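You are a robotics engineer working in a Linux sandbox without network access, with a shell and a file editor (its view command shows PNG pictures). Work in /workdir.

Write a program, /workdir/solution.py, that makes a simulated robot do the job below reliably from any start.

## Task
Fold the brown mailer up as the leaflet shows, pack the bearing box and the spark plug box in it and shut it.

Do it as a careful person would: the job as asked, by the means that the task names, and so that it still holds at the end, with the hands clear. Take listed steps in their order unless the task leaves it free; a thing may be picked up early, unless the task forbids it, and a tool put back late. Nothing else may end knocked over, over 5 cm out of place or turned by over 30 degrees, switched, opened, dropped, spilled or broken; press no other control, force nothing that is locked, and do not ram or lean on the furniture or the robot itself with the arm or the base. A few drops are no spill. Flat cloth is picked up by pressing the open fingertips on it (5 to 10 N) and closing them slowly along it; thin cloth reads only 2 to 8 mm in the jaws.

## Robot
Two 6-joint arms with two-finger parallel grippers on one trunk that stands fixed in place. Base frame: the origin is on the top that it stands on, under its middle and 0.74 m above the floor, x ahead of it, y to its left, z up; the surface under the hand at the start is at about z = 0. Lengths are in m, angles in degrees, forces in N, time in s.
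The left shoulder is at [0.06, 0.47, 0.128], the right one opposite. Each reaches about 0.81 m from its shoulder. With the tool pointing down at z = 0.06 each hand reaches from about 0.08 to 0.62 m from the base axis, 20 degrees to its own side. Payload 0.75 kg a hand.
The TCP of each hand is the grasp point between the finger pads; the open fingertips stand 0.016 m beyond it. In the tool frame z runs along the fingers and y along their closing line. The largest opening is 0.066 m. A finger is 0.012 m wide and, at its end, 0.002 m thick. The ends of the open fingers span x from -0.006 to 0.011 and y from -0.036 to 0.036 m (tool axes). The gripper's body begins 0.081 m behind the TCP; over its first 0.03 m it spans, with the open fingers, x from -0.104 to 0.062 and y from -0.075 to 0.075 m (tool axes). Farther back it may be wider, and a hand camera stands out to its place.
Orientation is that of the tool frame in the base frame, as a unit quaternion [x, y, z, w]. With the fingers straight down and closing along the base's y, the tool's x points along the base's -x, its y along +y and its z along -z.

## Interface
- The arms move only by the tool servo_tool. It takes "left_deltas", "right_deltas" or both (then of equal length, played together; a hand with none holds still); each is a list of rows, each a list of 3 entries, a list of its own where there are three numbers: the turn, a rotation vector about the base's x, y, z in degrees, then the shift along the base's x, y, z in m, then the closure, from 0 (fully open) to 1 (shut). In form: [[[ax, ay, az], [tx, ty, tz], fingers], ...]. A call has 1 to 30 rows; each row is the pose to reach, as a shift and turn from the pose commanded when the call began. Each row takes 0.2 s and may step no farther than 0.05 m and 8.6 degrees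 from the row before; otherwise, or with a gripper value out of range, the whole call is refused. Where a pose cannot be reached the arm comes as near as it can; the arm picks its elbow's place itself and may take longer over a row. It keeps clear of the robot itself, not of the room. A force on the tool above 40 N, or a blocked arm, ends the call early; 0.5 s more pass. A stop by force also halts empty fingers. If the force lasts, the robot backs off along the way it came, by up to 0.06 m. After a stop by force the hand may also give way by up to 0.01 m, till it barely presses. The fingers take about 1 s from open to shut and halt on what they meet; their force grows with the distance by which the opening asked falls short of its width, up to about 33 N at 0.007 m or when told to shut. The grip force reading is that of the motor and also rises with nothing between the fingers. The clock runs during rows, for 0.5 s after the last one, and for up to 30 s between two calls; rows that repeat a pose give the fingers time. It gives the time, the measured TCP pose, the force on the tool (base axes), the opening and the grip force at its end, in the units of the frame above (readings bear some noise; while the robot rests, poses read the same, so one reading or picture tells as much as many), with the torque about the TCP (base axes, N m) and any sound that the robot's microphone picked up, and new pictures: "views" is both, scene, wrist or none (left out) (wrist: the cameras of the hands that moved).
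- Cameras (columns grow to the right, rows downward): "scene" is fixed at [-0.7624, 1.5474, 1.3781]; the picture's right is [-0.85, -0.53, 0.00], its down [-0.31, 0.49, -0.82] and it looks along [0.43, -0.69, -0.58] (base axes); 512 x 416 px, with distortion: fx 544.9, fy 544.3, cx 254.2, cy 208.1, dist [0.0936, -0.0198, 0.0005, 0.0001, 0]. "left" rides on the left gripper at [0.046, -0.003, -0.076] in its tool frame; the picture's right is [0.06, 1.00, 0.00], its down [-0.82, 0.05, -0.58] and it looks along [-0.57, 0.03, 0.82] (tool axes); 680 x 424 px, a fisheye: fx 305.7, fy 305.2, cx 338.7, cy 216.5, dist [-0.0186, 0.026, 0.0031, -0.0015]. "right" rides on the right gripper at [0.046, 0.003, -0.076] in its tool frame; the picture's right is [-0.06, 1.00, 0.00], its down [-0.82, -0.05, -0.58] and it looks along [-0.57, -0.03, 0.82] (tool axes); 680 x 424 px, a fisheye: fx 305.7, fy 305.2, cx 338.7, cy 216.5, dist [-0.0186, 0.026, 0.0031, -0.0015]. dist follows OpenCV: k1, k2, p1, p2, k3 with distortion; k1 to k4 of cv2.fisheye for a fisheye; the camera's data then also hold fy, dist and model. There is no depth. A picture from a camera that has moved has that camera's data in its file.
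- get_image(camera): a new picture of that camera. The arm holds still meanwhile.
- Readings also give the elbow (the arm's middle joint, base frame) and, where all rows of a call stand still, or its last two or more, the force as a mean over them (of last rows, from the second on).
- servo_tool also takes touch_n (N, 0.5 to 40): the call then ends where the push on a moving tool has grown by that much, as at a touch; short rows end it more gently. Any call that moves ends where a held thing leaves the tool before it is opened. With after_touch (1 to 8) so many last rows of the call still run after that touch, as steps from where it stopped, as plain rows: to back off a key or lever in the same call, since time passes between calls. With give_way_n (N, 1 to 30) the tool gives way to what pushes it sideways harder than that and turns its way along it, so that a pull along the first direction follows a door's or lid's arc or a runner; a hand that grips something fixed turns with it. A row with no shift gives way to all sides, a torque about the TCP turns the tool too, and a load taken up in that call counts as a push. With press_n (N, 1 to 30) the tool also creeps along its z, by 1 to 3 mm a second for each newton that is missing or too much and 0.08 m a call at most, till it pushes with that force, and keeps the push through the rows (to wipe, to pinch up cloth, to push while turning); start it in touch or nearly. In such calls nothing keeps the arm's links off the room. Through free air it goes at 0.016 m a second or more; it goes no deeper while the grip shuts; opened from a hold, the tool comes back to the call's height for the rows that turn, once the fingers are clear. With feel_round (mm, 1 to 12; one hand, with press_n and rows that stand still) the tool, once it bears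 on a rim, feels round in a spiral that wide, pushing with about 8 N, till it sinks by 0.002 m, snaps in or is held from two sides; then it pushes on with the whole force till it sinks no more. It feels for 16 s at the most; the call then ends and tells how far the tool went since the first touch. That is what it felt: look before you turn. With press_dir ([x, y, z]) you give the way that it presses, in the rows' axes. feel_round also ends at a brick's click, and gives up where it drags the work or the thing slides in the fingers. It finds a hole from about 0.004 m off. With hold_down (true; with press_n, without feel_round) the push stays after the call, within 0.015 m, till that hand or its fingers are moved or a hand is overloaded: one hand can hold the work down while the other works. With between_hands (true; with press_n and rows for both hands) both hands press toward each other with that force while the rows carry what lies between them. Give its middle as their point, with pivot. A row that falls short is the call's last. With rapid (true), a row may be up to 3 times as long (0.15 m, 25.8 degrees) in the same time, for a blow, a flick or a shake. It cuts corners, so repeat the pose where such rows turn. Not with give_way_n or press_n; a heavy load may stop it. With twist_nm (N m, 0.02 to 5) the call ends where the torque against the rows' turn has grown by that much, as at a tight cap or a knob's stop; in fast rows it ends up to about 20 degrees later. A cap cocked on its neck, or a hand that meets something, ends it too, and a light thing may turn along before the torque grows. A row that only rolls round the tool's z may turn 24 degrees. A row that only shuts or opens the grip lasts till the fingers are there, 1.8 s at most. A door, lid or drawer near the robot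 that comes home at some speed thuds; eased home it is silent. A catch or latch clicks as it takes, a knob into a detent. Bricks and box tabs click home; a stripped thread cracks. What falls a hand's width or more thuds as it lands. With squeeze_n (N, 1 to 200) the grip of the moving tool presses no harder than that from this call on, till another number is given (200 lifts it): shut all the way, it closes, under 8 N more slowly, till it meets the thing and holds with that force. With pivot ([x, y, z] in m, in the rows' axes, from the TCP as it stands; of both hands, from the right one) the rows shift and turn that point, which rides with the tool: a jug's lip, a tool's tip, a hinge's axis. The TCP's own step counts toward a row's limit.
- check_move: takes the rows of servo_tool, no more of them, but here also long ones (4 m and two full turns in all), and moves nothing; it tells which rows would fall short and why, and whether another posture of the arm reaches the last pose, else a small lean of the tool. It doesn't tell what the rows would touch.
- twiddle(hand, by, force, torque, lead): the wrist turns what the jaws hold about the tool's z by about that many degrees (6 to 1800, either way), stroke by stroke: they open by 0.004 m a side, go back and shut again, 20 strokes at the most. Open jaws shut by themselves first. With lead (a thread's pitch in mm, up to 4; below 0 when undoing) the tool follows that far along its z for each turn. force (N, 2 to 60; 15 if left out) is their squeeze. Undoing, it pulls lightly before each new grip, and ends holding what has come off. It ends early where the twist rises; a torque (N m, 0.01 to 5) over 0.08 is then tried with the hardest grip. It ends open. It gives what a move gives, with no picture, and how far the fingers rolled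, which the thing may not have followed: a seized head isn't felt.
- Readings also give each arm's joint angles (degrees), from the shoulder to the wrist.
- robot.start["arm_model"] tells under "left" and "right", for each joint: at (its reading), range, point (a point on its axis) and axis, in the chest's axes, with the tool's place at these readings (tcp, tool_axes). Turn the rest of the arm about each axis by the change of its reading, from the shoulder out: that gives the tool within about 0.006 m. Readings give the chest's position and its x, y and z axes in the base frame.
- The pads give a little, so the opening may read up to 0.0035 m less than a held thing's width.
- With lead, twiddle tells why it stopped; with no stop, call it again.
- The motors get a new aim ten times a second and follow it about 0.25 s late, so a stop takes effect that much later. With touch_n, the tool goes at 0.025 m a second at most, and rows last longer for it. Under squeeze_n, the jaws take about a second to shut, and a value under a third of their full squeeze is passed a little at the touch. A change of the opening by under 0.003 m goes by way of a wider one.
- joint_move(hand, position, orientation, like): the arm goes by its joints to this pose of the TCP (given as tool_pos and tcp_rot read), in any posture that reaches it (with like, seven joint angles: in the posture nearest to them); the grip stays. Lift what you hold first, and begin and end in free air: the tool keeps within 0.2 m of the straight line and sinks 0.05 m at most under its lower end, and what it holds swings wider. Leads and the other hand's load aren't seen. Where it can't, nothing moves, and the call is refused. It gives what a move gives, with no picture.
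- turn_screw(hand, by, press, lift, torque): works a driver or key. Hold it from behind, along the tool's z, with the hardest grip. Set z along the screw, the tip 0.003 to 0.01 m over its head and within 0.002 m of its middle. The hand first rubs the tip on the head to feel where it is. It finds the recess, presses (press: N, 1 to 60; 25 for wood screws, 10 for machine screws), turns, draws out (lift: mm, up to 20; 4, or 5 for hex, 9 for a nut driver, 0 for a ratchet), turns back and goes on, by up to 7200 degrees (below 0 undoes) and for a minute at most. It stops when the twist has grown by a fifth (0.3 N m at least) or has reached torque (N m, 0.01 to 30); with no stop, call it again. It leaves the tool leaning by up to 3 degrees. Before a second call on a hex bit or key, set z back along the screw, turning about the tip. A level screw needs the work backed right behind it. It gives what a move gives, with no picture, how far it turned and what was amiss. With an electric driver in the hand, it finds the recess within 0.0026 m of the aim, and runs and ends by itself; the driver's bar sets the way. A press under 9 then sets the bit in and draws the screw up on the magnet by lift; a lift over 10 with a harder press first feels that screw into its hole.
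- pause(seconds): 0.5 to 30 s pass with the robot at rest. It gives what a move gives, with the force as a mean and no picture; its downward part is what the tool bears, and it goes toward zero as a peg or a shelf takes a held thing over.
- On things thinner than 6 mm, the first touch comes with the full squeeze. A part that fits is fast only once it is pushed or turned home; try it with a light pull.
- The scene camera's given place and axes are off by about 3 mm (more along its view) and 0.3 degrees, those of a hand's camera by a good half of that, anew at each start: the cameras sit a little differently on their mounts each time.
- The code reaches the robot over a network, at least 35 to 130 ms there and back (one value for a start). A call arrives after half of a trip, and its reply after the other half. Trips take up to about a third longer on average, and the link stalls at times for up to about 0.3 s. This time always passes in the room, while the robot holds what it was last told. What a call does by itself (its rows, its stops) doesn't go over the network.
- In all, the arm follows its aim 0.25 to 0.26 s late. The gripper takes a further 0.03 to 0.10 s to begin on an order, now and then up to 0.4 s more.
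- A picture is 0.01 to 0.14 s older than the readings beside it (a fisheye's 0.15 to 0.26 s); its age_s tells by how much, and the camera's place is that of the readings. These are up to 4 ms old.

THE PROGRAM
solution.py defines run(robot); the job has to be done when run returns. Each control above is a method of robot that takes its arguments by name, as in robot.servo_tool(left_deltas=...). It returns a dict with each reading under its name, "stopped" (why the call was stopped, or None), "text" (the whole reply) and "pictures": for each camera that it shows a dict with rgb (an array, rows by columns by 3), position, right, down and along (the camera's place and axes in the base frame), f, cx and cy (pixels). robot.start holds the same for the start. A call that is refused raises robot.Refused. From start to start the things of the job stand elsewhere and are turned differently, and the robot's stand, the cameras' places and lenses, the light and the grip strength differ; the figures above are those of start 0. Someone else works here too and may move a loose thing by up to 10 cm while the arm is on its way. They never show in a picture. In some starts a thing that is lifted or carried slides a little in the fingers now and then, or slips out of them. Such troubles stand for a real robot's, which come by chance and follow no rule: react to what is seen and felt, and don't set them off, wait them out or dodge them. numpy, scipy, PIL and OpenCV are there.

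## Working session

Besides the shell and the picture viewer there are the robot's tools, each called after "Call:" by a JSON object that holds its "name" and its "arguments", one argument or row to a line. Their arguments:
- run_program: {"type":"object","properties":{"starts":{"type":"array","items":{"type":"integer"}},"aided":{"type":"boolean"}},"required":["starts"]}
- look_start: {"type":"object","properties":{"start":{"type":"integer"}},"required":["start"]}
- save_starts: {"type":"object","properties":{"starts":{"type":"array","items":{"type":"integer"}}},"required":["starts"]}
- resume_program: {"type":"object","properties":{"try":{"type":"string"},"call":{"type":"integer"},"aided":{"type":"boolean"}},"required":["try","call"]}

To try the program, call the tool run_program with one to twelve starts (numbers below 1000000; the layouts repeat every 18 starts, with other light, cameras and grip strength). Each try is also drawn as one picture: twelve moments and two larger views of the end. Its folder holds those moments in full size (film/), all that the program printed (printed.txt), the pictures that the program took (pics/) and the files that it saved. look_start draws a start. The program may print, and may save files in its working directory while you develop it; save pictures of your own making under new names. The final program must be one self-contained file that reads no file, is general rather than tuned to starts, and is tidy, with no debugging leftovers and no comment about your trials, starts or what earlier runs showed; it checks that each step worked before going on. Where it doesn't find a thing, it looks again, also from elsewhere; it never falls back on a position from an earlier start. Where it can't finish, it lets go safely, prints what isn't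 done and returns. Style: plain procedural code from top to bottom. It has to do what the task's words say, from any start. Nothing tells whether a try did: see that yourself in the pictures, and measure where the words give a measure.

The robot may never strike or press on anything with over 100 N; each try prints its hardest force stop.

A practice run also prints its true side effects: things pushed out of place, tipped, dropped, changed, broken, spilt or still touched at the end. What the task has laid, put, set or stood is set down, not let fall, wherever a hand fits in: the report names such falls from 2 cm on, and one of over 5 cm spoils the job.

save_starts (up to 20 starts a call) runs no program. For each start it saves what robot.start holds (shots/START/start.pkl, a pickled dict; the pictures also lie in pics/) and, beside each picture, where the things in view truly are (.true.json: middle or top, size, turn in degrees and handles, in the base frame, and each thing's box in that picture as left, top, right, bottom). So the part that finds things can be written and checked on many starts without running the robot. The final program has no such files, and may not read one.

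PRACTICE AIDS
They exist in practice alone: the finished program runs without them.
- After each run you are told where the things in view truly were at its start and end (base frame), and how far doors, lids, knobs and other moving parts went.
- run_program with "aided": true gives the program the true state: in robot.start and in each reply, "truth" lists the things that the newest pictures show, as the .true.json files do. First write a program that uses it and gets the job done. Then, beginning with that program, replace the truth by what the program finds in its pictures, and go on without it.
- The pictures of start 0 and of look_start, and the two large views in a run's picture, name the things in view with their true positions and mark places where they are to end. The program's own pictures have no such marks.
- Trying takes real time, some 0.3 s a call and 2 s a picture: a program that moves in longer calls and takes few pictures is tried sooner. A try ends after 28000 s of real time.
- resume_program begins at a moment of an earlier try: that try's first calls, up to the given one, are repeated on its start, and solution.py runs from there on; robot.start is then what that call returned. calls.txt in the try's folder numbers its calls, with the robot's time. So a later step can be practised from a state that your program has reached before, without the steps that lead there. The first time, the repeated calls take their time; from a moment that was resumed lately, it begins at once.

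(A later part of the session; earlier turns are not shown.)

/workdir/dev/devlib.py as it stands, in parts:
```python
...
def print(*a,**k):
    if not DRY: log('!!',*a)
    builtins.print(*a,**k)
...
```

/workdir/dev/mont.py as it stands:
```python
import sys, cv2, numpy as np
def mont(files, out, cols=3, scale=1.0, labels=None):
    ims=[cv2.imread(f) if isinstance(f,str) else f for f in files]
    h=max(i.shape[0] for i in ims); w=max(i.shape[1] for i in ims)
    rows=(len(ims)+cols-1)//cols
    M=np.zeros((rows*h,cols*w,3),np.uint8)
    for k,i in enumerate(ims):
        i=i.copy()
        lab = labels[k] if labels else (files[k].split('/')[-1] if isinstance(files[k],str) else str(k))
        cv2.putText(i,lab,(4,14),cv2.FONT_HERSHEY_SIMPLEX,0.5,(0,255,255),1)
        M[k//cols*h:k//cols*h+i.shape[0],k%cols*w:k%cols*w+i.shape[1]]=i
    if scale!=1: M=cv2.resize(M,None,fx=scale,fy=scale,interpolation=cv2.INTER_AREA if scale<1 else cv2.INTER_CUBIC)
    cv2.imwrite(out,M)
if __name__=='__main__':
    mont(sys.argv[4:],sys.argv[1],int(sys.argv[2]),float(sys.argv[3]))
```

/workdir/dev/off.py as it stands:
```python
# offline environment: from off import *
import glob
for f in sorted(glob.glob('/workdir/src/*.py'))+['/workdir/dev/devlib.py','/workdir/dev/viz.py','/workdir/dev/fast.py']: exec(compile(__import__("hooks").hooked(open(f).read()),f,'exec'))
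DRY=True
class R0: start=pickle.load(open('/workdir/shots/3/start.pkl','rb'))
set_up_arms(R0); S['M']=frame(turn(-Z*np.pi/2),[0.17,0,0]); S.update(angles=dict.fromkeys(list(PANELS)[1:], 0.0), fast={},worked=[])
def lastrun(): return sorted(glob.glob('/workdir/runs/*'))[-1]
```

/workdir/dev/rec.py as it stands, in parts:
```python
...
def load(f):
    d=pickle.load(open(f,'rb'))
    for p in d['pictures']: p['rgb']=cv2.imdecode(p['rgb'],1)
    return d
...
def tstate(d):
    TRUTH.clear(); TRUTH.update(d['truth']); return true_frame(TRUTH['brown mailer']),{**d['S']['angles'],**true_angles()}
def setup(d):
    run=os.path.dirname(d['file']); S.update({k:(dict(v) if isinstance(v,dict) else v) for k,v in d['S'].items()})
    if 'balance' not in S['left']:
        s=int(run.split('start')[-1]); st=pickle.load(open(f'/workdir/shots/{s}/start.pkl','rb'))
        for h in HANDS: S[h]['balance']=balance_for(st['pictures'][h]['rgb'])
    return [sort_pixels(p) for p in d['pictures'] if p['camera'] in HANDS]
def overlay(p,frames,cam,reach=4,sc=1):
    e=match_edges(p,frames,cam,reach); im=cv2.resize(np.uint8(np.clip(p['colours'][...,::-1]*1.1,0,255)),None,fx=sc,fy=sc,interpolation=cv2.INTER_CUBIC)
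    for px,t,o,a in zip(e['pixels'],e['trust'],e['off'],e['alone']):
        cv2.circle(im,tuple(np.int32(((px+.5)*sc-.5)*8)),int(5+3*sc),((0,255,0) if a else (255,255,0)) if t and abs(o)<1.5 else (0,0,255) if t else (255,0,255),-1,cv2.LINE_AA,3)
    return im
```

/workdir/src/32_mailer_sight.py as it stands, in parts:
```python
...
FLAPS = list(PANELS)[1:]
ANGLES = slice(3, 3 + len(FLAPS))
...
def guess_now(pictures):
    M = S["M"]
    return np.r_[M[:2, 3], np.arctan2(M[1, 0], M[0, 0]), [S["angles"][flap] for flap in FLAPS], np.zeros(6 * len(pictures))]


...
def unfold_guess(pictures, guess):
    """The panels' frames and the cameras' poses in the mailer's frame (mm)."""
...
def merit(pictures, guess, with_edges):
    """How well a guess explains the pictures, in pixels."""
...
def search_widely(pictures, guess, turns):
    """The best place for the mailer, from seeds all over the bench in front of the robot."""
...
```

View /workdir/view/ends.png

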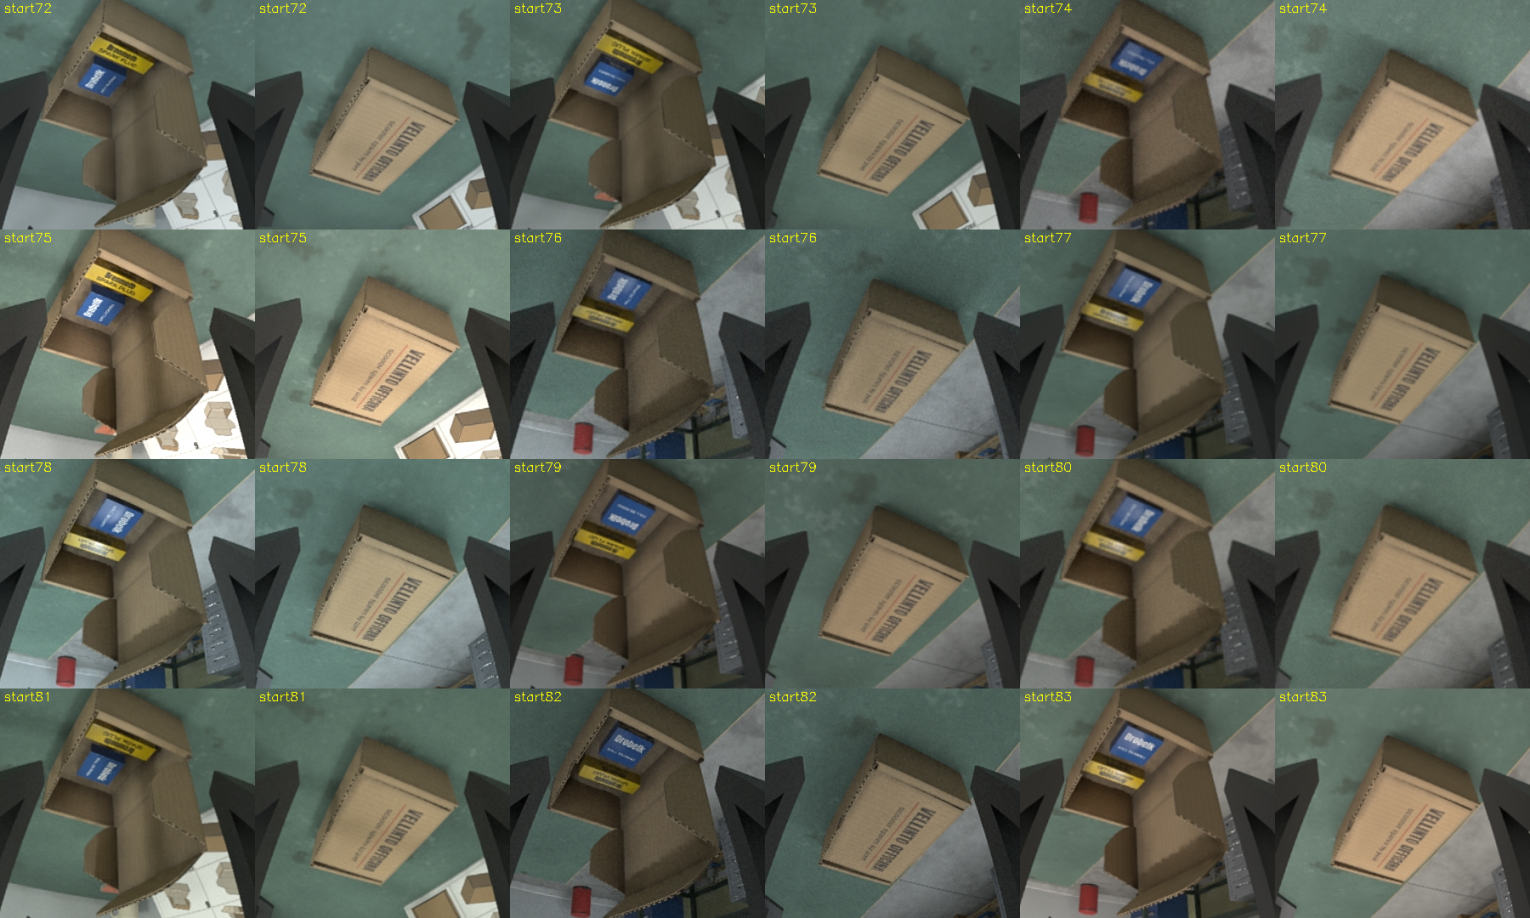

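```bash
cd /workdir; cat dev/rec.py; cat dev/spy.py; cat dev/devlib.py | head -120; cat dev/main.py; ls runs/084_start59 | head -80
```

```text
from off import *
def load(f):
    d=pickle.load(open(f,'rb'))
    for p in d['pictures']: p['rgb']=cv2.imdecode(p['rgb'],1)
    return d
def recs(pat,kind=None):
    for f in sorted(glob.glob(f'/workdir/runs/{pat}/rec_*.pkl')):
        d=pickle.load(open(f,'rb'))
        if kind is None or d['kind']==kind:
            for p in d['pictures']: p['rgb']=cv2.imdecode(p['rgb'],1)
            d['file']=f; yield d
def tstate(d):
    TRUTH.clear(); TRUTH.update(d['truth']); return true_frame(TRUTH['brown mailer']),{**d['S']['angles'],**true_angles()}
def setup(d):
    run=os.path.dirname(d['file']); S.update({k:(dict(v) if isinstance(v,dict) else v) for k,v in d['S'].items()})
    if 'balance' not in S['left']:
        s=int(run.split('start')[-1]); st=pickle.load(open(f'/workdir/shots/{s}/start.pkl','rb'))
        for h in HANDS: S[h]['balance']=balance_for(st['pictures'][h]['rgb'])
    return [sort_pixels(p) for p in d['pictures'] if p['camera'] in HANDS]
def overlay(p,frames,cam,reach=4,sc=1):
    e=match_edges(p,frames,cam,reach); im=cv2.resize(np.uint8(np.clip(p['colours'][...,::-1]*1.1,0,255)),None,fx=sc,fy=sc,interpolation=cv2.INTER_CUBIC)
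    for px,t,o,a in zip(e['pixels'],e['trust'],e['off'],e['alone']):
        cv2.circle(im,tuple(np.int32(((px+.5)*sc-.5)*8)),int(5+3*sc),((0,255,0) if a else (255,255,0)) if t and abs(o)<1.5 else (0,0,255) if t else (255,0,255),-1,cv2.LINE_AA,3)
    return im
# truth after each move of chosen steps
SPY={'roll_side':'wall','raise_side':'wall','raise_front_wall':'lid','prise_lid':'lid','erect_back_wall':'lid','shut_lid':'lid','put_back':'lid','bend_wing':'lid','flatten_wing':'lid','bend_tuck':'lid'}
_move=move
def move(hand,*a,**k):
    _move(hand,*a,**k); fr=sys._getframe(1); name=fr.f_code.co_name; I=lambda v:' '.join('%d'%round(x) for x in v)
    if DRY: return
    r=S['reply']; F=lambda h:I(S['M'][:3,:3].T@r[h+'_contact_force'])
    if name in SPY and TRUTH and not(len(a)==1 and not isinstance(a[0],tuple) and k.get('step',1)>0.011 and 'opening' not in k):
        side=fr.f_locals.get('hand',hand); S['robot'].get_image(camera=hand); A=true_angles(); t=TRUTH['brown mailer']
        tip=1000*apply(inverse(S['M'])@where(hand),[0.00275,0,TIP]); rel=1000*apply(inverse(S['M']),t['centre'])
        ks=[side+' outer wall',side+' wall top',side+' inner wall',side+' front ear',side+' back ear','front wall','back wall','lid'] if SPY[name]=='wall' else ['lid','tuck flap','left lid wing','right lid wing','front wall','back wall']
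        log(f"      .{name[:7]} {hand[0]}{S['robot']._calls} [{I(A.get(n,0) for n in ks)}] tip {I(tip)} F {F(hand)} op {r[hand+'_opening']*1000:.0f}/{r[hand+'_finger_force']:.0f} M {I(rel)} t{t['tilt']}")

# ---------------------------------------------------------------- DEV
import pickle, os, sys, time, builtins
np.set_printoptions(suppress=True, linewidth=200, precision=3)
T0=time.time(); RECORD=[]; ALL=[]; TRUTH={}; DRY=False; STAGE=[0]
def log(*a):
    with open('log.txt','a') as f: builtins.print(*a,file=f)
def print(*a,**k):
    if not DRY: log('!!',*a)
    builtins.print(*a,**k)
def short(n): return ''.join(w[0] for w in n.split()) if ' ' in n else n
def true_frame(t): return frame(turn(Z*np.radians(t['yaw'])),np.array(t['centre'])-[0,0,t['size'][2]/2 if 'box' in t['name'] else t['centre'][2]])
def true_angles(): return {n:t['now'] for n,t in TRUTH.items() if 'now' in t}
class Counter:
    def __init__(s,r,n): s._r=r; s._calls=n; s.start=r.start; s.Refused=r.Refused; s.take(r.start)
    def take(s,out):
        for t in out.get('truth',[]): TRUTH[t['name'].replace('brown mailer ','')]=dict(t,call=s._calls)
    def __getattr__(s,k):
        f=getattr(s._r,k)
        def g(**kw):
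            out=f(**kw); s._calls+=1; s.take(out)
            fr=sys._getframe(1); names=[]
            while fr and len(names)<7: names.append(f'{fr.f_code.co_name}:{fr.f_lineno}'); fr=fr.f_back
            ALL.append((s._calls,k,names,{h:S[h]['goal'] for h in HANDS},S.get('M'),{a:b for a,b in out.items() if a not in('pictures','truth','text')}))
            if out.get('heard') or out.get('stopped'): log('   ',s._calls,out.get('heard') or '',(out.get('stopped') or '')[:110])
            return out
        return g
def checkpoint(name):
    d={k:v for k,v in S.items() if k not in('robot','reply')}; d['calls']=S['robot']._calls; d['TRUTH']=dict(TRUTH)
    pickle.dump(d,open(f'ck_{name}.pkl','wb'))
def restore(robot,run,name):
    d=pickle.load(open(f'/workdir/runs/{run}/ck_{name}.pkl','rb')); TRUTH.update(d.pop('TRUTH')); S.update(d); S['robot']=Counter(robot,d['calls']); S['reply']=robot.start
def state_line(tag,A,M):
    return f"{tag} n={S['robot']._calls} t={S['reply']['time']:.0f} r={time.time()-T0:.0f} ({M[0,3]*1000:.0f},{M[1,3]*1000:.0f},{np.degrees(np.arctan2(M[1,0],M[0,0])):.0f}) "+' '.join(f'{short(n)}={a:.0f}' for n,a in A.items() if abs(a-SHOWN.get(n,0))>2.5 and not SHOWN.update({n:a}))
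SHOWN={}
def caller():
    fr=sys._getframe(2)
    while fr.f_code.co_name in('look','look_again','record'): fr=fr.f_back
    return fr.f_code.co_name
def record(kind,pictures,*args):
    slim=[{k:(cv2.imencode('.png',v)[1] if k=='rgb' else v) for k,v in p.items() if k not in('colours','light','red','votes')} for p in pictures]
    st={k:(dict(v) if isinstance(v,dict) else v) for k,v in S.items() if k not in('robot','reply')}
    pickle.dump(dict(kind=kind,tag=caller(),pictures=slim,args=args,S=st,truth=dict(TRUTH),call=S['robot']._calls),open(f"rec_{S['robot']._calls:04d}_{len(RECORD):03d}.pkl",'wb')); RECORD.append(1)

CAP=3300
_carry_out=carry_out
def carry_out(what,done,step,*a):
    def logged(*a):
        if time.time()-T0>CAP: raise RuntimeError('cap')
        n=S['robot']._calls; checkpoint(str(n)); log('>',what,step.__name__,'ck',n); step(*a)
    _carry_out(what,done,logged,*a)
_set_up=set_up_arms
def set_up_arms(robot): _set_up(Counter(robot,0))
_run=run
def run(robot):
    import traceback
    try: globals().get('experiment',_run)(robot)
    except Exception:
        log(''.join(l for l in traceback.format_exc().splitlines(True) if not l.strip().startswith(('~','^')))[-1200:])
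    log('END',S['robot']._calls,'real',round(time.time()-T0),'cpu',round(time.process_time()))
    pickle.dump((ALL,{h:S[h] for h in HANDS}),open('all.pkl','wb'))
all.pkl
calls.txt
ck_136.pkl
ck_176.pkl
ck_200.pkl
ck_22.pkl
ck_225.pkl
ck_252.pkl
ck_270.pkl
ck_287.pkl
ck_303.pkl
ck_35.pkl
ck_410.pkl
ck_494.pkl
ck_50.pkl
ck_510.pkl
ck_539.pkl
ck_571.pkl
ck_97.pkl
film
film.png
log.txt
pics
printed.txt
rec_0018_000.pkl
rec_0018_001.pkl
rec_0022_002.pkl
rec_0024_003.pkl
rec_0035_004.pkl
rec_0037_005.pkl
rec_0050_006.pkl
rec_0060_007.pkl
rec_0069_008.pkl
rec_0079_009.pkl
rec_0088_010.pkl
rec_0097_011.pkl
rec_0106_012.pkl
rec_0136_013.pkl
rec_0145_014.pkl
rec_0176_015.pkl
rec_0200_016.pkl
rec_0209_017.pkl
rec_0225_018.pkl
rec_0234_019.pkl
rec_0252_020.pkl
rec_0270_021.pkl
rec_0287_022.pkl
rec_0303_023.pkl
rec_0340_024.pkl
rec_0359_025.pkl
rec_0410_026.pkl
rec_0447_027.pkl
rec_0494_028.pkl
rec_0496_029.pkl
rec_0510_030.pkl
rec_0512_031.pkl
rec_0514_032.pkl
rec_0539_033.pkl
rec_0541_034.pkl
rec_0555_035.pkl
rec_0558_036.pkl
rec_0571_037.pkl
rec_0573_038.pkl
rec_0586_039.pkl
rec_0589_040.pkl
rec_0601_041.pkl
rec_0604_042.pkl
rec_0607_043.pkl
solution.py
```

```bash
cd /workdir; grep -n "FAULT shut" -A60 runs/084_start58/log.txt | cut -c1-330 | head -90
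```

```text
147:FAULT shut
148-   tuck 60
149-      .shut_li l679 [3 49 92 92 90 86] tip 20 73 200 F 9 7 2 op 56/0 M 2 1 2 t0
150-      .shut_li l683 [16 70 92 92 90 86] tip 20 31 173 F 9 8 5 op 56/1 M 2 1 2 t0
151-      .shut_li l685 [19 75 92 92 90 86] tip 20 26 167 F 9 7 4 op 56/1 M 2 1 2 t0
152-      .shut_li l687 [26 78 92 92 90 91] tip 19 -1 150 F 5 2 1 op 56/0 M 2 1 2 t0
153-      .shut_li l689 [41 77 92 92 90 91] tip 19 -22 130 F 2 1 -2 op 56/1 M 2 1 2 t0
154-      .shut_li l691 [56 72 92 92 90 91] tip 18 -39 110 F 0 -2 -3 op 56/0 M 2 1 2 t0
155-      .shut_li l693 [68 73 92 92 90 91] tip 17 -47 89 F 0 0 0 op 56/0 M 2 1 2 t0
156-      .shut_li l695 [87 30 92 92 90 91] tip 17 -37 71 F -9 -5 17 op 62/0 M 2 1 2 t0
157-      .shut_li l698 [83 39 92 92 91 91] tip 22 -36 75 F 2 0 5 op 62/0 M 2 1 2 t0
158-  shut_lid n=704 t=1641 (250,14,-90) e(-1,-2,-0.2) [1% 298/302] bw=91? lid=53 tf=42 llw=101/92 rlw=102/92
159-> shut the lid shut_lid ck 704
160-   tuck False
161-      .shut_li l710 [53 44 92 92 91 91] tip 19 -54 152 F -10 -1 -3 op 56/0 M 1 2 2 t0
162-      .shut_li l714 [69 74 92 92 91 91] tip 20 -45 85 F 5 -2 3 op 56/1 M 1 2 2 t0
163-      .shut_li l716 [79 72 92 92 91 89] tip 21 -26 84 F 3 -5 2 op 56/2 M -2 11 2 t0
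164-      .shut_li l718 [82 72 92 92 91 87] tip 21 -24 82 F -4 -4 0 op 56/1 M -2 11 2 t0
165-      .shut_li l720 [83 70 92 92 91 87] tip 20 -24 81 F -11 -6 -1 op 56/1 M -2 12 2 t0
166-      .shut_li l722 [84 69 92 92 91 87] tip 20 -25 81 F -4 -6 0 op 56/1 M -2 12 2 t0
167-      .shut_li l724 [85 66 92 92 91 87] tip 21 -26 80 F 3 -3 6 op 56/2 M -2 12 2 t0
168-      .shut_li l726 [87 32 92 92 91 91] tip 18 -40 70 F -6 -1 19 op 62/0 M -2 12 2 t0
169-      .shut_li l729 [86 39 92 92 91 91] tip 21 -40 73 F 0 1 2 op 62/0 M -2 12 2 t0
170-  shut_lid n=735 t=1691 (261,18,-95) e(-2,-2,0.0) [1% 322/327] tf=40 llw=104/92 rlw=110/92
171-> shut the lid shut_lid ck 735
172-   tuck False
173-      .shut_li l741 [54 40 92 92 91 91] tip 19 -54 151 F -2 0 0 op 56/0 M 1 1 2 t0
174-      .shut_li l743 [69 75 92 92 91 91] tip 18 -46 85 F -2 -4 0 op 56/1 M 1 1 2 t0
175-      .shut_li l745 [81 76 92 92 91 84] tip 21 -27 86 F 1 -6 3 op 57/2 M 1 2 2 t0
176-      .shut_li l747 [83 73 92 92 91 84] tip 22 -28 84 F 1 -5 4 op 57/3 M 1 2 2 t0
177-      .shut_li l749 [84 70 92 92 91 84] tip 22 -29 83 F 3 -5 8 op 57/3 M 1 2 2 t0
178-      .shut_li l751 [85 68 92 92 91 84] tip 22 -30 83 F -6 -8 4 op 57/2 M 1 3 2 t0
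179-      .shut_li l753 [85 68 92 92 91 84] tip 22 -30 83 F -7 -9 7 op 57/4 M 1 3 2 t0
180-      .shut_li l755 [87 33 92 92 91 91] tip 18 -44 71 F -8 -4 19 op 62/0 M 1 3 2 t0
181-      .shut_li l758 [86 39 92 92 91 91] tip 21 -42 73 F 0 -2 3 op 62/0 M 2 4 2 t0
182-  shut_lid n=764 t=1738 (262,18,-96) e(-1,-2,-0.5) [2% 328/332] llw=101/91 rlw=108/92
183-> shut the lid shut_lid ck 764
184-   tuck False
185-      .shut_li l771 [54 42 91 92 91 91] tip 18 -54 150 F -1 0 0 op 56/0 M 1 2 2 t0
186-      .shut_li l775 [69 77 91 92 91 91] tip 19 -45 84 F 5 -1 1 op 56/1 M 1 2 2 t0
187-      .shut_li l777 [84 70 91 92 91 85] tip 22 -28 85 F -6 -10 0 op 57/2 M 0 3 2 t0
188-      .shut_li l779 [86 64 91 92 91 83] tip 21 -27 84 F 0 -6 6 op 57/2 M 0 3 2 t0
189-      .shut_li l781 [87 63 91 92 91 83] tip 22 -28 84 F -4 -7 8 op 57/3 M 1 4 2 t0
190-      .shut_li l783 [87 62 91 92 91 83] tip 23 -28 85 F -5 -8 8 op 57/3 M 1 4 2 t0
191-      .shut_li l785 [88 60 91 92 91 83] tip 24 -29 85 F -4 -8 9 op 57/4 M 1 4 2 t0
192-      .shut_li l787 [87 33 91 92 91 91] tip 19 -44 71 F -6 -3 23 op 61/0 M 1 4 2 t0
193-      .shut_li l790 [84 39 91 92 91 91] tip 22 -42 74 F 4 2 4 op 62/0 M 1 4 2 t0
194-  shut_lid n=796 t=1789 (264,19,-96) e(-2,-2,-0.4) [1% 327/332] llw=110/91 rlw=104/92
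195-!! Stopped: could not shut the lid. Not done: packing the spark plug box, shutting the lid.
196-END 802 real 1678 cpu 45
```

```bash
cd /workdir; cat dev/off.py dev/aided.py; cat > dev/t60.py <<'E'
from rec import *
from mont import mont
ims=[]
for f in ['runs/084_start59/rec_0601_041.pkl','runs/084_start66/'+sorted(x for x in os.listdir('runs/084_start66') if x.startswith('rec_0503'))[0]]:
    d=load('/workdir/'+f); d['file']='/workdir/'+f; P=setup(d); M,A=tstate(d)
    g0=guess_now(P); gt=g0.copy(); gt[:3]=[M[0,3],M[1,3],np.arctan2(M[1,0],M[0,0])]; gt[ANGLES]=[A[n] for n in FLAPS]
    print('merit now',merit(P,g0,False),'true',merit(P,gt,False),gt[:3], 'ang',np.round(g0[ANGLES]-gt[ANGLES]))
    w=search_widely(P,g0,np.arange(-60,61,30)); print('wide',merit(P,w,False),w[:3])
    for g in (gt,w):
        fr,cams=unfold_guess(P,g)
        ims+=[overlay(p,fr,c) for p,c in zip(P,cams)]
mont(ims,'/workdir/view/a.png',4,0.6)
E
cd dev; OMP_NUM_THREADS=1 python3 t60.py 2>&1 | tail; cd ..; ls dev | tr '\n' ' '
```

```text
# offline environment: from off import *
import glob
for f in sorted(glob.glob('/workdir/src/*.py'))+['/workdir/dev/devlib.py','/workdir/dev/viz.py','/workdir/dev/fast.py']: exec(compile(__import__("hooks").hooked(open(f).read()),f,'exec'))
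DRY=True
class R0: start=pickle.load(open('/workdir/shots/3/start.pkl','rb'))
set_up_arms(R0); S['M']=frame(turn(-Z*np.pi/2),[0.17,0,0]); S.update(angles=dict.fromkeys(list(PANELS)[1:], 0.0), fast={},worked=[])
def lastrun(): return sorted(glob.glob('/workdir/runs/*'))[-1]
# log sight against truth (works without truth as well)
def sight_line(tag,ok):
    M=S['M']; f=S.get('fit') or (0,0,0,0); A=true_angles(); out=[]; n0=S['robot']._calls
    for n,a in S['angles'].items():
        fresh=n in A and n0-TRUTH[n]['call']<3; t=A[n] if fresh else a
        if abs(t-SHOWN.get(n,0))>3 or abs(t-a)>7:
            SHOWN[n]=t; out.append(f'{short(n)}={a:.0f}'+(f'/{t:.0f}' if abs(t-a)>2.5 else '' if fresh or not A else '?'))
    e=''
    if 'brown mailer' in TRUTH and n0-TRUTH['brown mailer']['call']<3 and max(map(abs,A.values()),default=0)>-1:
        t=TRUTH['brown mailer']; D=inverse(true_frame(t))@M; e=f" e({D[0,3]*1000:.0f},{D[1,3]*1000:.0f},{np.degrees(turn_vector(D[:3,:3])[2]):.1f})"+(f" TILT{t['tilt']}" if t['tilt']>2 else '')
    log(f"  {'' if ok else 'BAD '}{tag} n={n0} t={S['reply']['time']:.0f} ({M[0,3]*1000:.0f},{M[1,3]*1000:.0f},{np.degrees(np.arctan2(M[1,0],M[0,0])):.0f}){e} [{f[1]*100:.0f}% {f[2]}/{f[3]}] "+' '.join(out))
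_follow,_recover,_find_box=follow_mailer,recover_mailer,find_box
def follow_mailer(pictures,expected):
    record('follow',pictures,expected); ok=_follow(pictures,expected); sight_line(caller(),ok); return ok
def recover_mailer(pictures,expected):
    ok=_recover(pictures,expected); sight_line('RECOVER',ok); return ok
def find_box(name,pictures):
    record('box',pictures,name); ok=_find_box(name,pictures); t=TRUTH.get(name); e=''
    if ok:
        T=S[name]; e=f"({T[0,3]*1000:.0f},{T[1,3]*1000:.0f},{np.degrees(np.arctan2(T[1,0],T[0,0])):.0f})"
        if t and S['robot']._calls-t['call']<3: e+=f" e({(T[0,3]-t['centre'][0])*1000:.0f},{(T[1,3]-t['centre'][1])*1000:.0f},{(np.degrees(np.arctan2(T[1,0],T[0,0]))-t['yaw']+45)%90-45:.0f})"+(f" TILT{t['tilt']}" if t['tilt']>2 else '')
    if ok or caller()!='find_boxes' or 'box' in str([f.name for f in __import__('traceback').extract_stack() if f.name=='look_at_box']): log('   ',caller(),short(name),S['robot']._calls,e or 'NOT FOUND',[round(float(f[1]),2) for f in S['found']])
    return ok
Traceback (most recent call last):
  File "/workdir/dev/t60.py", line 4, in <module>
    for f in ['runs/084_start59/rec_0601_041.pkl','runs/084_start66/'+sorted(x for x in os.listdir('runs/084_start66') if x.startswith('rec_0503'))[0]]:
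                                                                                        ~~~~~~~~~~^^^^^^^^^^^^^^^^^^^^
FileNotFoundError: [Errno 2] No such file or directory: 'runs/084_start66'
__pycache__ aided.py avg.png b.sh c.py cal3.pkl cal_exp.py cam.py close_exp.py dd.py devlib.py dry.py ed.py ends.py exp.py fast.py fault.py flat.py front_exp.py hooks.py k.py kin.py l.sh main.py mont.py off.py p.sh prise_exp.py rec.py shut_exp.py side_exp.py spy.py sum.sh t1.py t10.py t11.py t12.py t13.py t14.py t15.py t16.py t17.py t18.py t19.py t2.py t20.py t21.py t22.py t23.py t24.py t25.py t26.py t27.py t28.py t29.py t3.py t30.py t31.py t32.py t33.py t34.py t35.py t36.py t37.py t38.py t39.py t4.py t40.py t41.py t42.py t43.py t44.py t45.py t46.py t47.py t48.py t49.py t5.py t50.py t51.py t52.py t53.py t54.py t6.py t60.py t7.py t8.py t9.py viz.py 
```

```bash
cd /workdir; sed -i "s#os.listdir('runs#os.listdir('/workdir/runs#" dev/t60.py; cd dev; OMP_NUM_THREADS=1 python3 t60.py 2>&1 | tail
```

```text
merit now 27531.0 true 55222.0 [ 0.258 -0.055 -1.414] ang [-1. -0.  1.  1.  0.  0.  0.  0.  1. -1.  0.  0.  1.  0. -1.  2.]
wide 55163.0 [ 0.259 -0.054 -1.444]
merit now 16140.0 true 53118.0 [ 0.259 -0.044 -1.833] ang [-1.  0.  0.  0.  0.  0.  0.  0. -0.  1.  0.  0. -0.  0.  0.  1.]
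wide 54038.0 [ 0.268 -0.045 -1.824]
```

View /workdir/view/a.png

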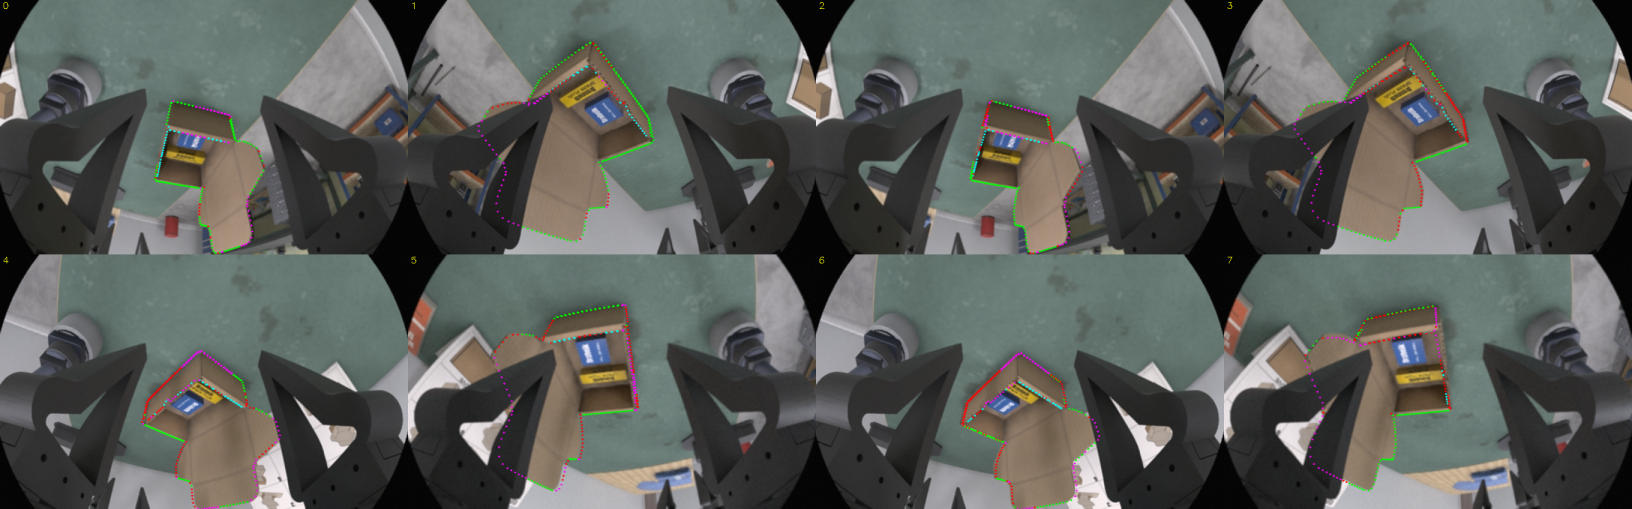

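```bash
cd /workdir; cat dev/ed.py; cat dev/dry.py; cat dev/shut_exp.py
```

```text
def sub(f,a,b):
    s=open(f).read(); assert s.count(a)==1,(f,a,s.count(a)); open(f,'w').write(s.replace(a,b))
def between(f,a,b,new):
    s=open(f).read(); i=s.index(a); j=s.index(b,i) if b else len(s); open(f,'w').write(s[:i]+new+s[j:])
J='/workdir/src/50_job.py'; H='/workdir/src/40_hands.py'; L='/workdir/src/35_look.py'; V='/workdir/src/32_mailer_sight.py'; MO='/workdir/src/10_motion.py'; B='/workdir/src/33_box_sight.py'; P='/workdir/src/30_sight.py'
# dry run of dev/exp.py (or argv[1]): clearance along every path
from off import *
import off, inspect
G=off.__dict__
LIM=float(os.environ.get("LIM",8))
def rooms(T,o,B,TB=np.eye(4),slope=True,near=14):
    Gr=gripper(o); rel=inverse(TB)@T; out={}
    def weigh(d,p):
        r=np.hypot(TIP*1000-p[:,2],np.maximum(0,np.abs(p[:,1])-o*500)) if slope else np.full(len(p),99.)
        return np.where(r[:,None]<near,99,d*np.maximum(1,60/np.maximum(r,1))[:,None])
    a=weigh(B.sd(apply(rel,Gr.pts)),Gr.pts); p=apply(inverse(rel),B.pts); b=weigh(Gr.sd(p),p)
    for j,n in enumerate(B.names):
        i=a[:,j].argmin(); bb=b[B.own==j]; k=bb.min(0).argmin()
        out[n]=min((a[i,j],Gr.names[Gr.own[i]]),(bb[:,k].min(),Gr.names[k]))
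    if slope:
        z=weigh(apply(T,Gr.pts)[:,2:3],Gr.pts)[:,0]; out['bench']=(z.min(),Gr.names[Gr.own[z.argmin()]])
    return out
def dplay(paths,**kw):
    st=[f for f in inspect.stack()[1:] if f.function not in('move','travel','take_pictures','look','go','hold_down','let_go','step_away','hold_wall','release_wall')]; caller=st[0]
    free=any(f.function in('travel','take_pictures','slide_blank','carry') for f in inspect.stack()[1:3]) or os.environ.get('EVERY')
    for hand,path in paths.items():
        arm=S[hand]; q=arm['wanted']+arm['offset']; W={}; q5=99; lim=(99,0); op=arm['asked']; oh=other(hand)
        for k,(pose,f,op) in enumerate(path):
            q,bad=solve_joints(arm,pose,q,calm=0.015)
            if bad>0.004: print('UNREACH',hand,caller.function,caller.lineno,k,len(path),np.degrees(q).round()); raise SystemExit
            q5=min(q5,abs(np.degrees(q[4]))); l=np.degrees(np.minimum(q-arm['limits'][0],arm['limits'][1]-q)); lim=min(lim,(l.min(),l.argmin()+1))
            if (k%3 and k<len(path)-1) or (caller.function=='slide_blank' and (np.any(f) or np.any(arm['force']) or caller.lineno>53)): continue
            T=to_mm(pose); og=paths[oh][min(k,len(paths[oh])-1)][0] if oh in paths else S[oh]['goal']
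            R=rooms(T,op,world(S['angles']),slope=caller.function in('slide_blank','carry') or bool(os.environ.get('EVERY'))) if free else {}
            d=min((v,n) for n,v in rooms(T,op,gripper(S[oh]['asked']),to_mm(og),False).items()); R['*'+d[1]]=d[0]
            pts=apply(inverse(S['M']),forward(arm,q)[1])*1000; fa=world(S['angles']).sd(np.linspace(pts[2],pts[4],12)).min(0)-30; R['~'+world(S['angles']).names[fa.argmin()]]=(fa.min(),'forearm')
            for n,(d,p) in R.items():
                if d<W.get(n,(LIM,))[0]: W[n]=(d,p,round(100*(k+1)/len(path)))
        arm.update(goal=pose,force=f,wanted=q-arm['offset'],q=q-arm['offset'],asked=op,opening=op+0.007*(caller.function=='close_on'))
        msg=' '.join(f'{p}/{short(n)}:{d:.0f}@{k}' for n,(d,p,k) in sorted(W.items(),key=lambda x:x[1])[:3])+(f' q5={q5:.0f}' if q5<15 else '')+(f' lim{lim[1]}={lim[0]:.0f}' if lim[0]<4 else '')
        if msg or os.environ.get('ALL'): print(hand[0],caller.function,caller.lineno,inspect.stack()[2].function,msg,np.degrees(q).round().astype(int))
    if caller.function=='press_tabs_home': S['clicks']=2
nop=lambda *a,**k:None
import cam
TR=cam.truth(int(sys.argv[1]) if len(sys.argv)>1 else 7)
def find_blank(p): S['M']=true_frame(TR['brown mailer']); return True
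def find_box(n,p):
    if n not in S: S[n]=true_frame(TR[n])
    return True
def follow(p,m):
    S['angles'].update(m); return True
    if 'left lid wing' in m or 'lid' in m: pass
G.update(miss=lambda h:np.zeros(3),fit_mount=nop,place_camera=lambda p:True,play=dplay,wait=nop,settle=nop,photograph=lambda h:dict(camera=h),fit_offsets=lambda p:True,locate_blank=find_blank,find_box=find_box,follow_mailer=follow)
do_job()
def wlog(h,t=''):
    if DRY: return
    S['robot'].get_image(camera='scene'); true_angles(); S['robot'].get_image(camera=h); A=true_angles(); r=S['reply']; m=truth({'truth':S['truth']}).get('brown mailer',{})
    log(t,'tip',fingertips(h),'F',(S['M'][:3,:3].T@r[h+'_contact_force']).round(),{short(n):A.get(n) for n in('front wall','back wall','lid','tuck flap','left lid wing','right lid wing')},'op',round(r[h+'_opening']*1000,1),r[h+'_finger_force'],m.get('centre'),m.get('yaw'),*SOUND); SOUND.clear()
def bend_tuck(h):
    A=dict(true_angles()); W=lambda t='': wlog(h,t); l0=A['lid']
    def at(a,d=18): return tuck_pose(h,{**A,'lid':l0+(90-A['back wall']-l0-3)*min(a/60,1)},a,20,15,1,d)
    travel(h,backed(at(0),70),opening=0.04); move(h,at(0),step=0.012); settle(h)
    expect('tuck')
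    move(h,at(0),opening=0.004,rest=4)
    move(h,*[at(a) for a in (15,30,45,60,75,90,100)],step=0.01); W('bent')
    wait(5); move(h,at(85),at(70),at(55),step=0.01,opening=0.012); move(h,at(55),opening=0.03,rest=2)
    expect(tuck_flap=55); move(h,backed(at(55),60),step=0.015); W('off')
def bend_wing(h):
    A=dict(true_angles()); W=lambda t='': wlog(h,t); s=SIDE[h]; n=f'{h} lid wing'; l0=A['lid']; a0=A[n]
    def at(a): return wing_grasp(h,{**A,'lid':l0+(90-A['back wall']-l0-6)*min((a-a0)/30,1)},a,30,1)
    travel(h,backed(at(a0),70),opening=0.04); move(h,at(a0),step=0.012); settle(h)
    expect(n,lid=0)
    move(h,at(a0),opening=0.004,rest=4)
    move(h,*[at(a) for a in (20,35,50,65,80,95,115)],step=0.01); W('bent')
    wait(3); move(h,at(95),at(80),at(65),step=0.01,opening=0.012); move(h,at(65),opening=0.03,rest=2)
    expect(**{n:60}); move(h,backed(at(65),70),step=0.015); W('off')
def flatten_wing(h):
    A=dict(true_angles()); W=lambda t='': wlog(h,t); s=SIDE[h]; n=f'{h} lid wing'
    R=mpoint(h,55,5,0)
    def at(a,f=3,off=0): return pushing(wing_pose(h,A,a,R,0.064,(120,175),off),panel_frames({**A,n:a})[n][:3,2]*f)
    st=at(A[n],0,15)
    travel(h,backed(st[0],70),opening=0.064); move(h,st,step=0.012); W('at'); expect(n)
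    for seg in ((65,75,90),(105,125)): move(h,*[at(a) for a in seg],step=0.006); W(seg)
    def pinch(op): return (finger_at(apply(panel_frames(A)['lid'],[s*46,172,-1]),R,Y,op),np.zeros(3),op)
    move(h,pinch(0.045),pinch(0.016),step=0.003,rest=4); W('pinch')
    wait(5); move(h,pinch(0.064),step=0.005,rest=3); W('open')
    move(h,backed(S[h]['goal'],90),step=0.012); expect(**{n:100}); W('off')
def shut(h):
    o=other(h); s=SIDE[h]; A=dict(true_angles()); W=lambda t='': wlog(h,t)
    expect(o+' wall top',o+' outer',o+' inner',o+' front ear',o+' back ear')
    P=tip_at((-91*s,-8,66),mpoint(o,45,0,0),opening=0.06)
    travel(o,backed(P,60),opening=0.06); move(o,backed(P,10),step=0.012); settle(o); move(o,P,pushing(P,-Z*18),step=0.003); wlog(o,'held')
    bend_tuck(h); park(h); A=dict(true_angles()); checkpoint('t')
    def at(l,a,f,off=0):
        t=np.clip(l/70,0,1); R=mpoint(h,24+4*t,3-48*t,-55-7*t); T=panel_frames({**A,'back wall':84,'lid':l,'tuck flap':a})['tuck flap']
        return pushing(tip_at(apply(T,[-30*s,256,-off]),R,T[:3,2]),T[:3,2]*f)
    l0=A['lid']+A['back wall']-84; a0=A['tuck flap']
    travel(h,backed(at(l0,a0,0,15)[0],50),opening=0); move(h,at(l0,a0,0,15),step=0.012); expect('tuck')
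    for l,a in ((l0,a0+20),(20,95),(40,100),(58,100),(73,97)):
        move(h,at(l,a,7),step=0.005); W((l,a))
    checkpoint('i')
    expect('tuck',lid=73,tuck_flap=90)
    move(h,at(73,90,0),at(73,80,0,12),step=0.004); W('off')
    R=mpoint(h,20,-5,-60)
    def top(l,f,off=0):
        T=panel_frames({**A,'back wall':84,'lid':l})['lid']; return pushing(tip_at(apply(T,[0,208,-off]),R,T[:3,2]),T[:3,2]*f)
    move(h,raised(S[h]['goal'],70),top(60,0,15),step=0.012); expect('lid','tuck')
    for l,f in ((73,3),(85,8),(96,10),(97,15)):
        move(h,top(l,f),step=0.004); W(l)
    wait(5); move(h,top(96,0),top(96,0,15),top(96,0,60),step=0.005); W('off')
    let_go(o); park(o); park(h)
def run(robot):
    restore(robot,'058_start7','c',True); look_truth('start')
    for h in ('right','left'):
        o=other(h)
        expect(o); hold_wall(o); expect()
        bend_wing(h); park(h); flatten_wing(h); park(h)
        expect(o);release_wall(o); park(o); look_truth(h); checkpoint(h)
    shut('left'); look_truth('shut'); wait(20); look_truth('later'); checkpoint('c')
```

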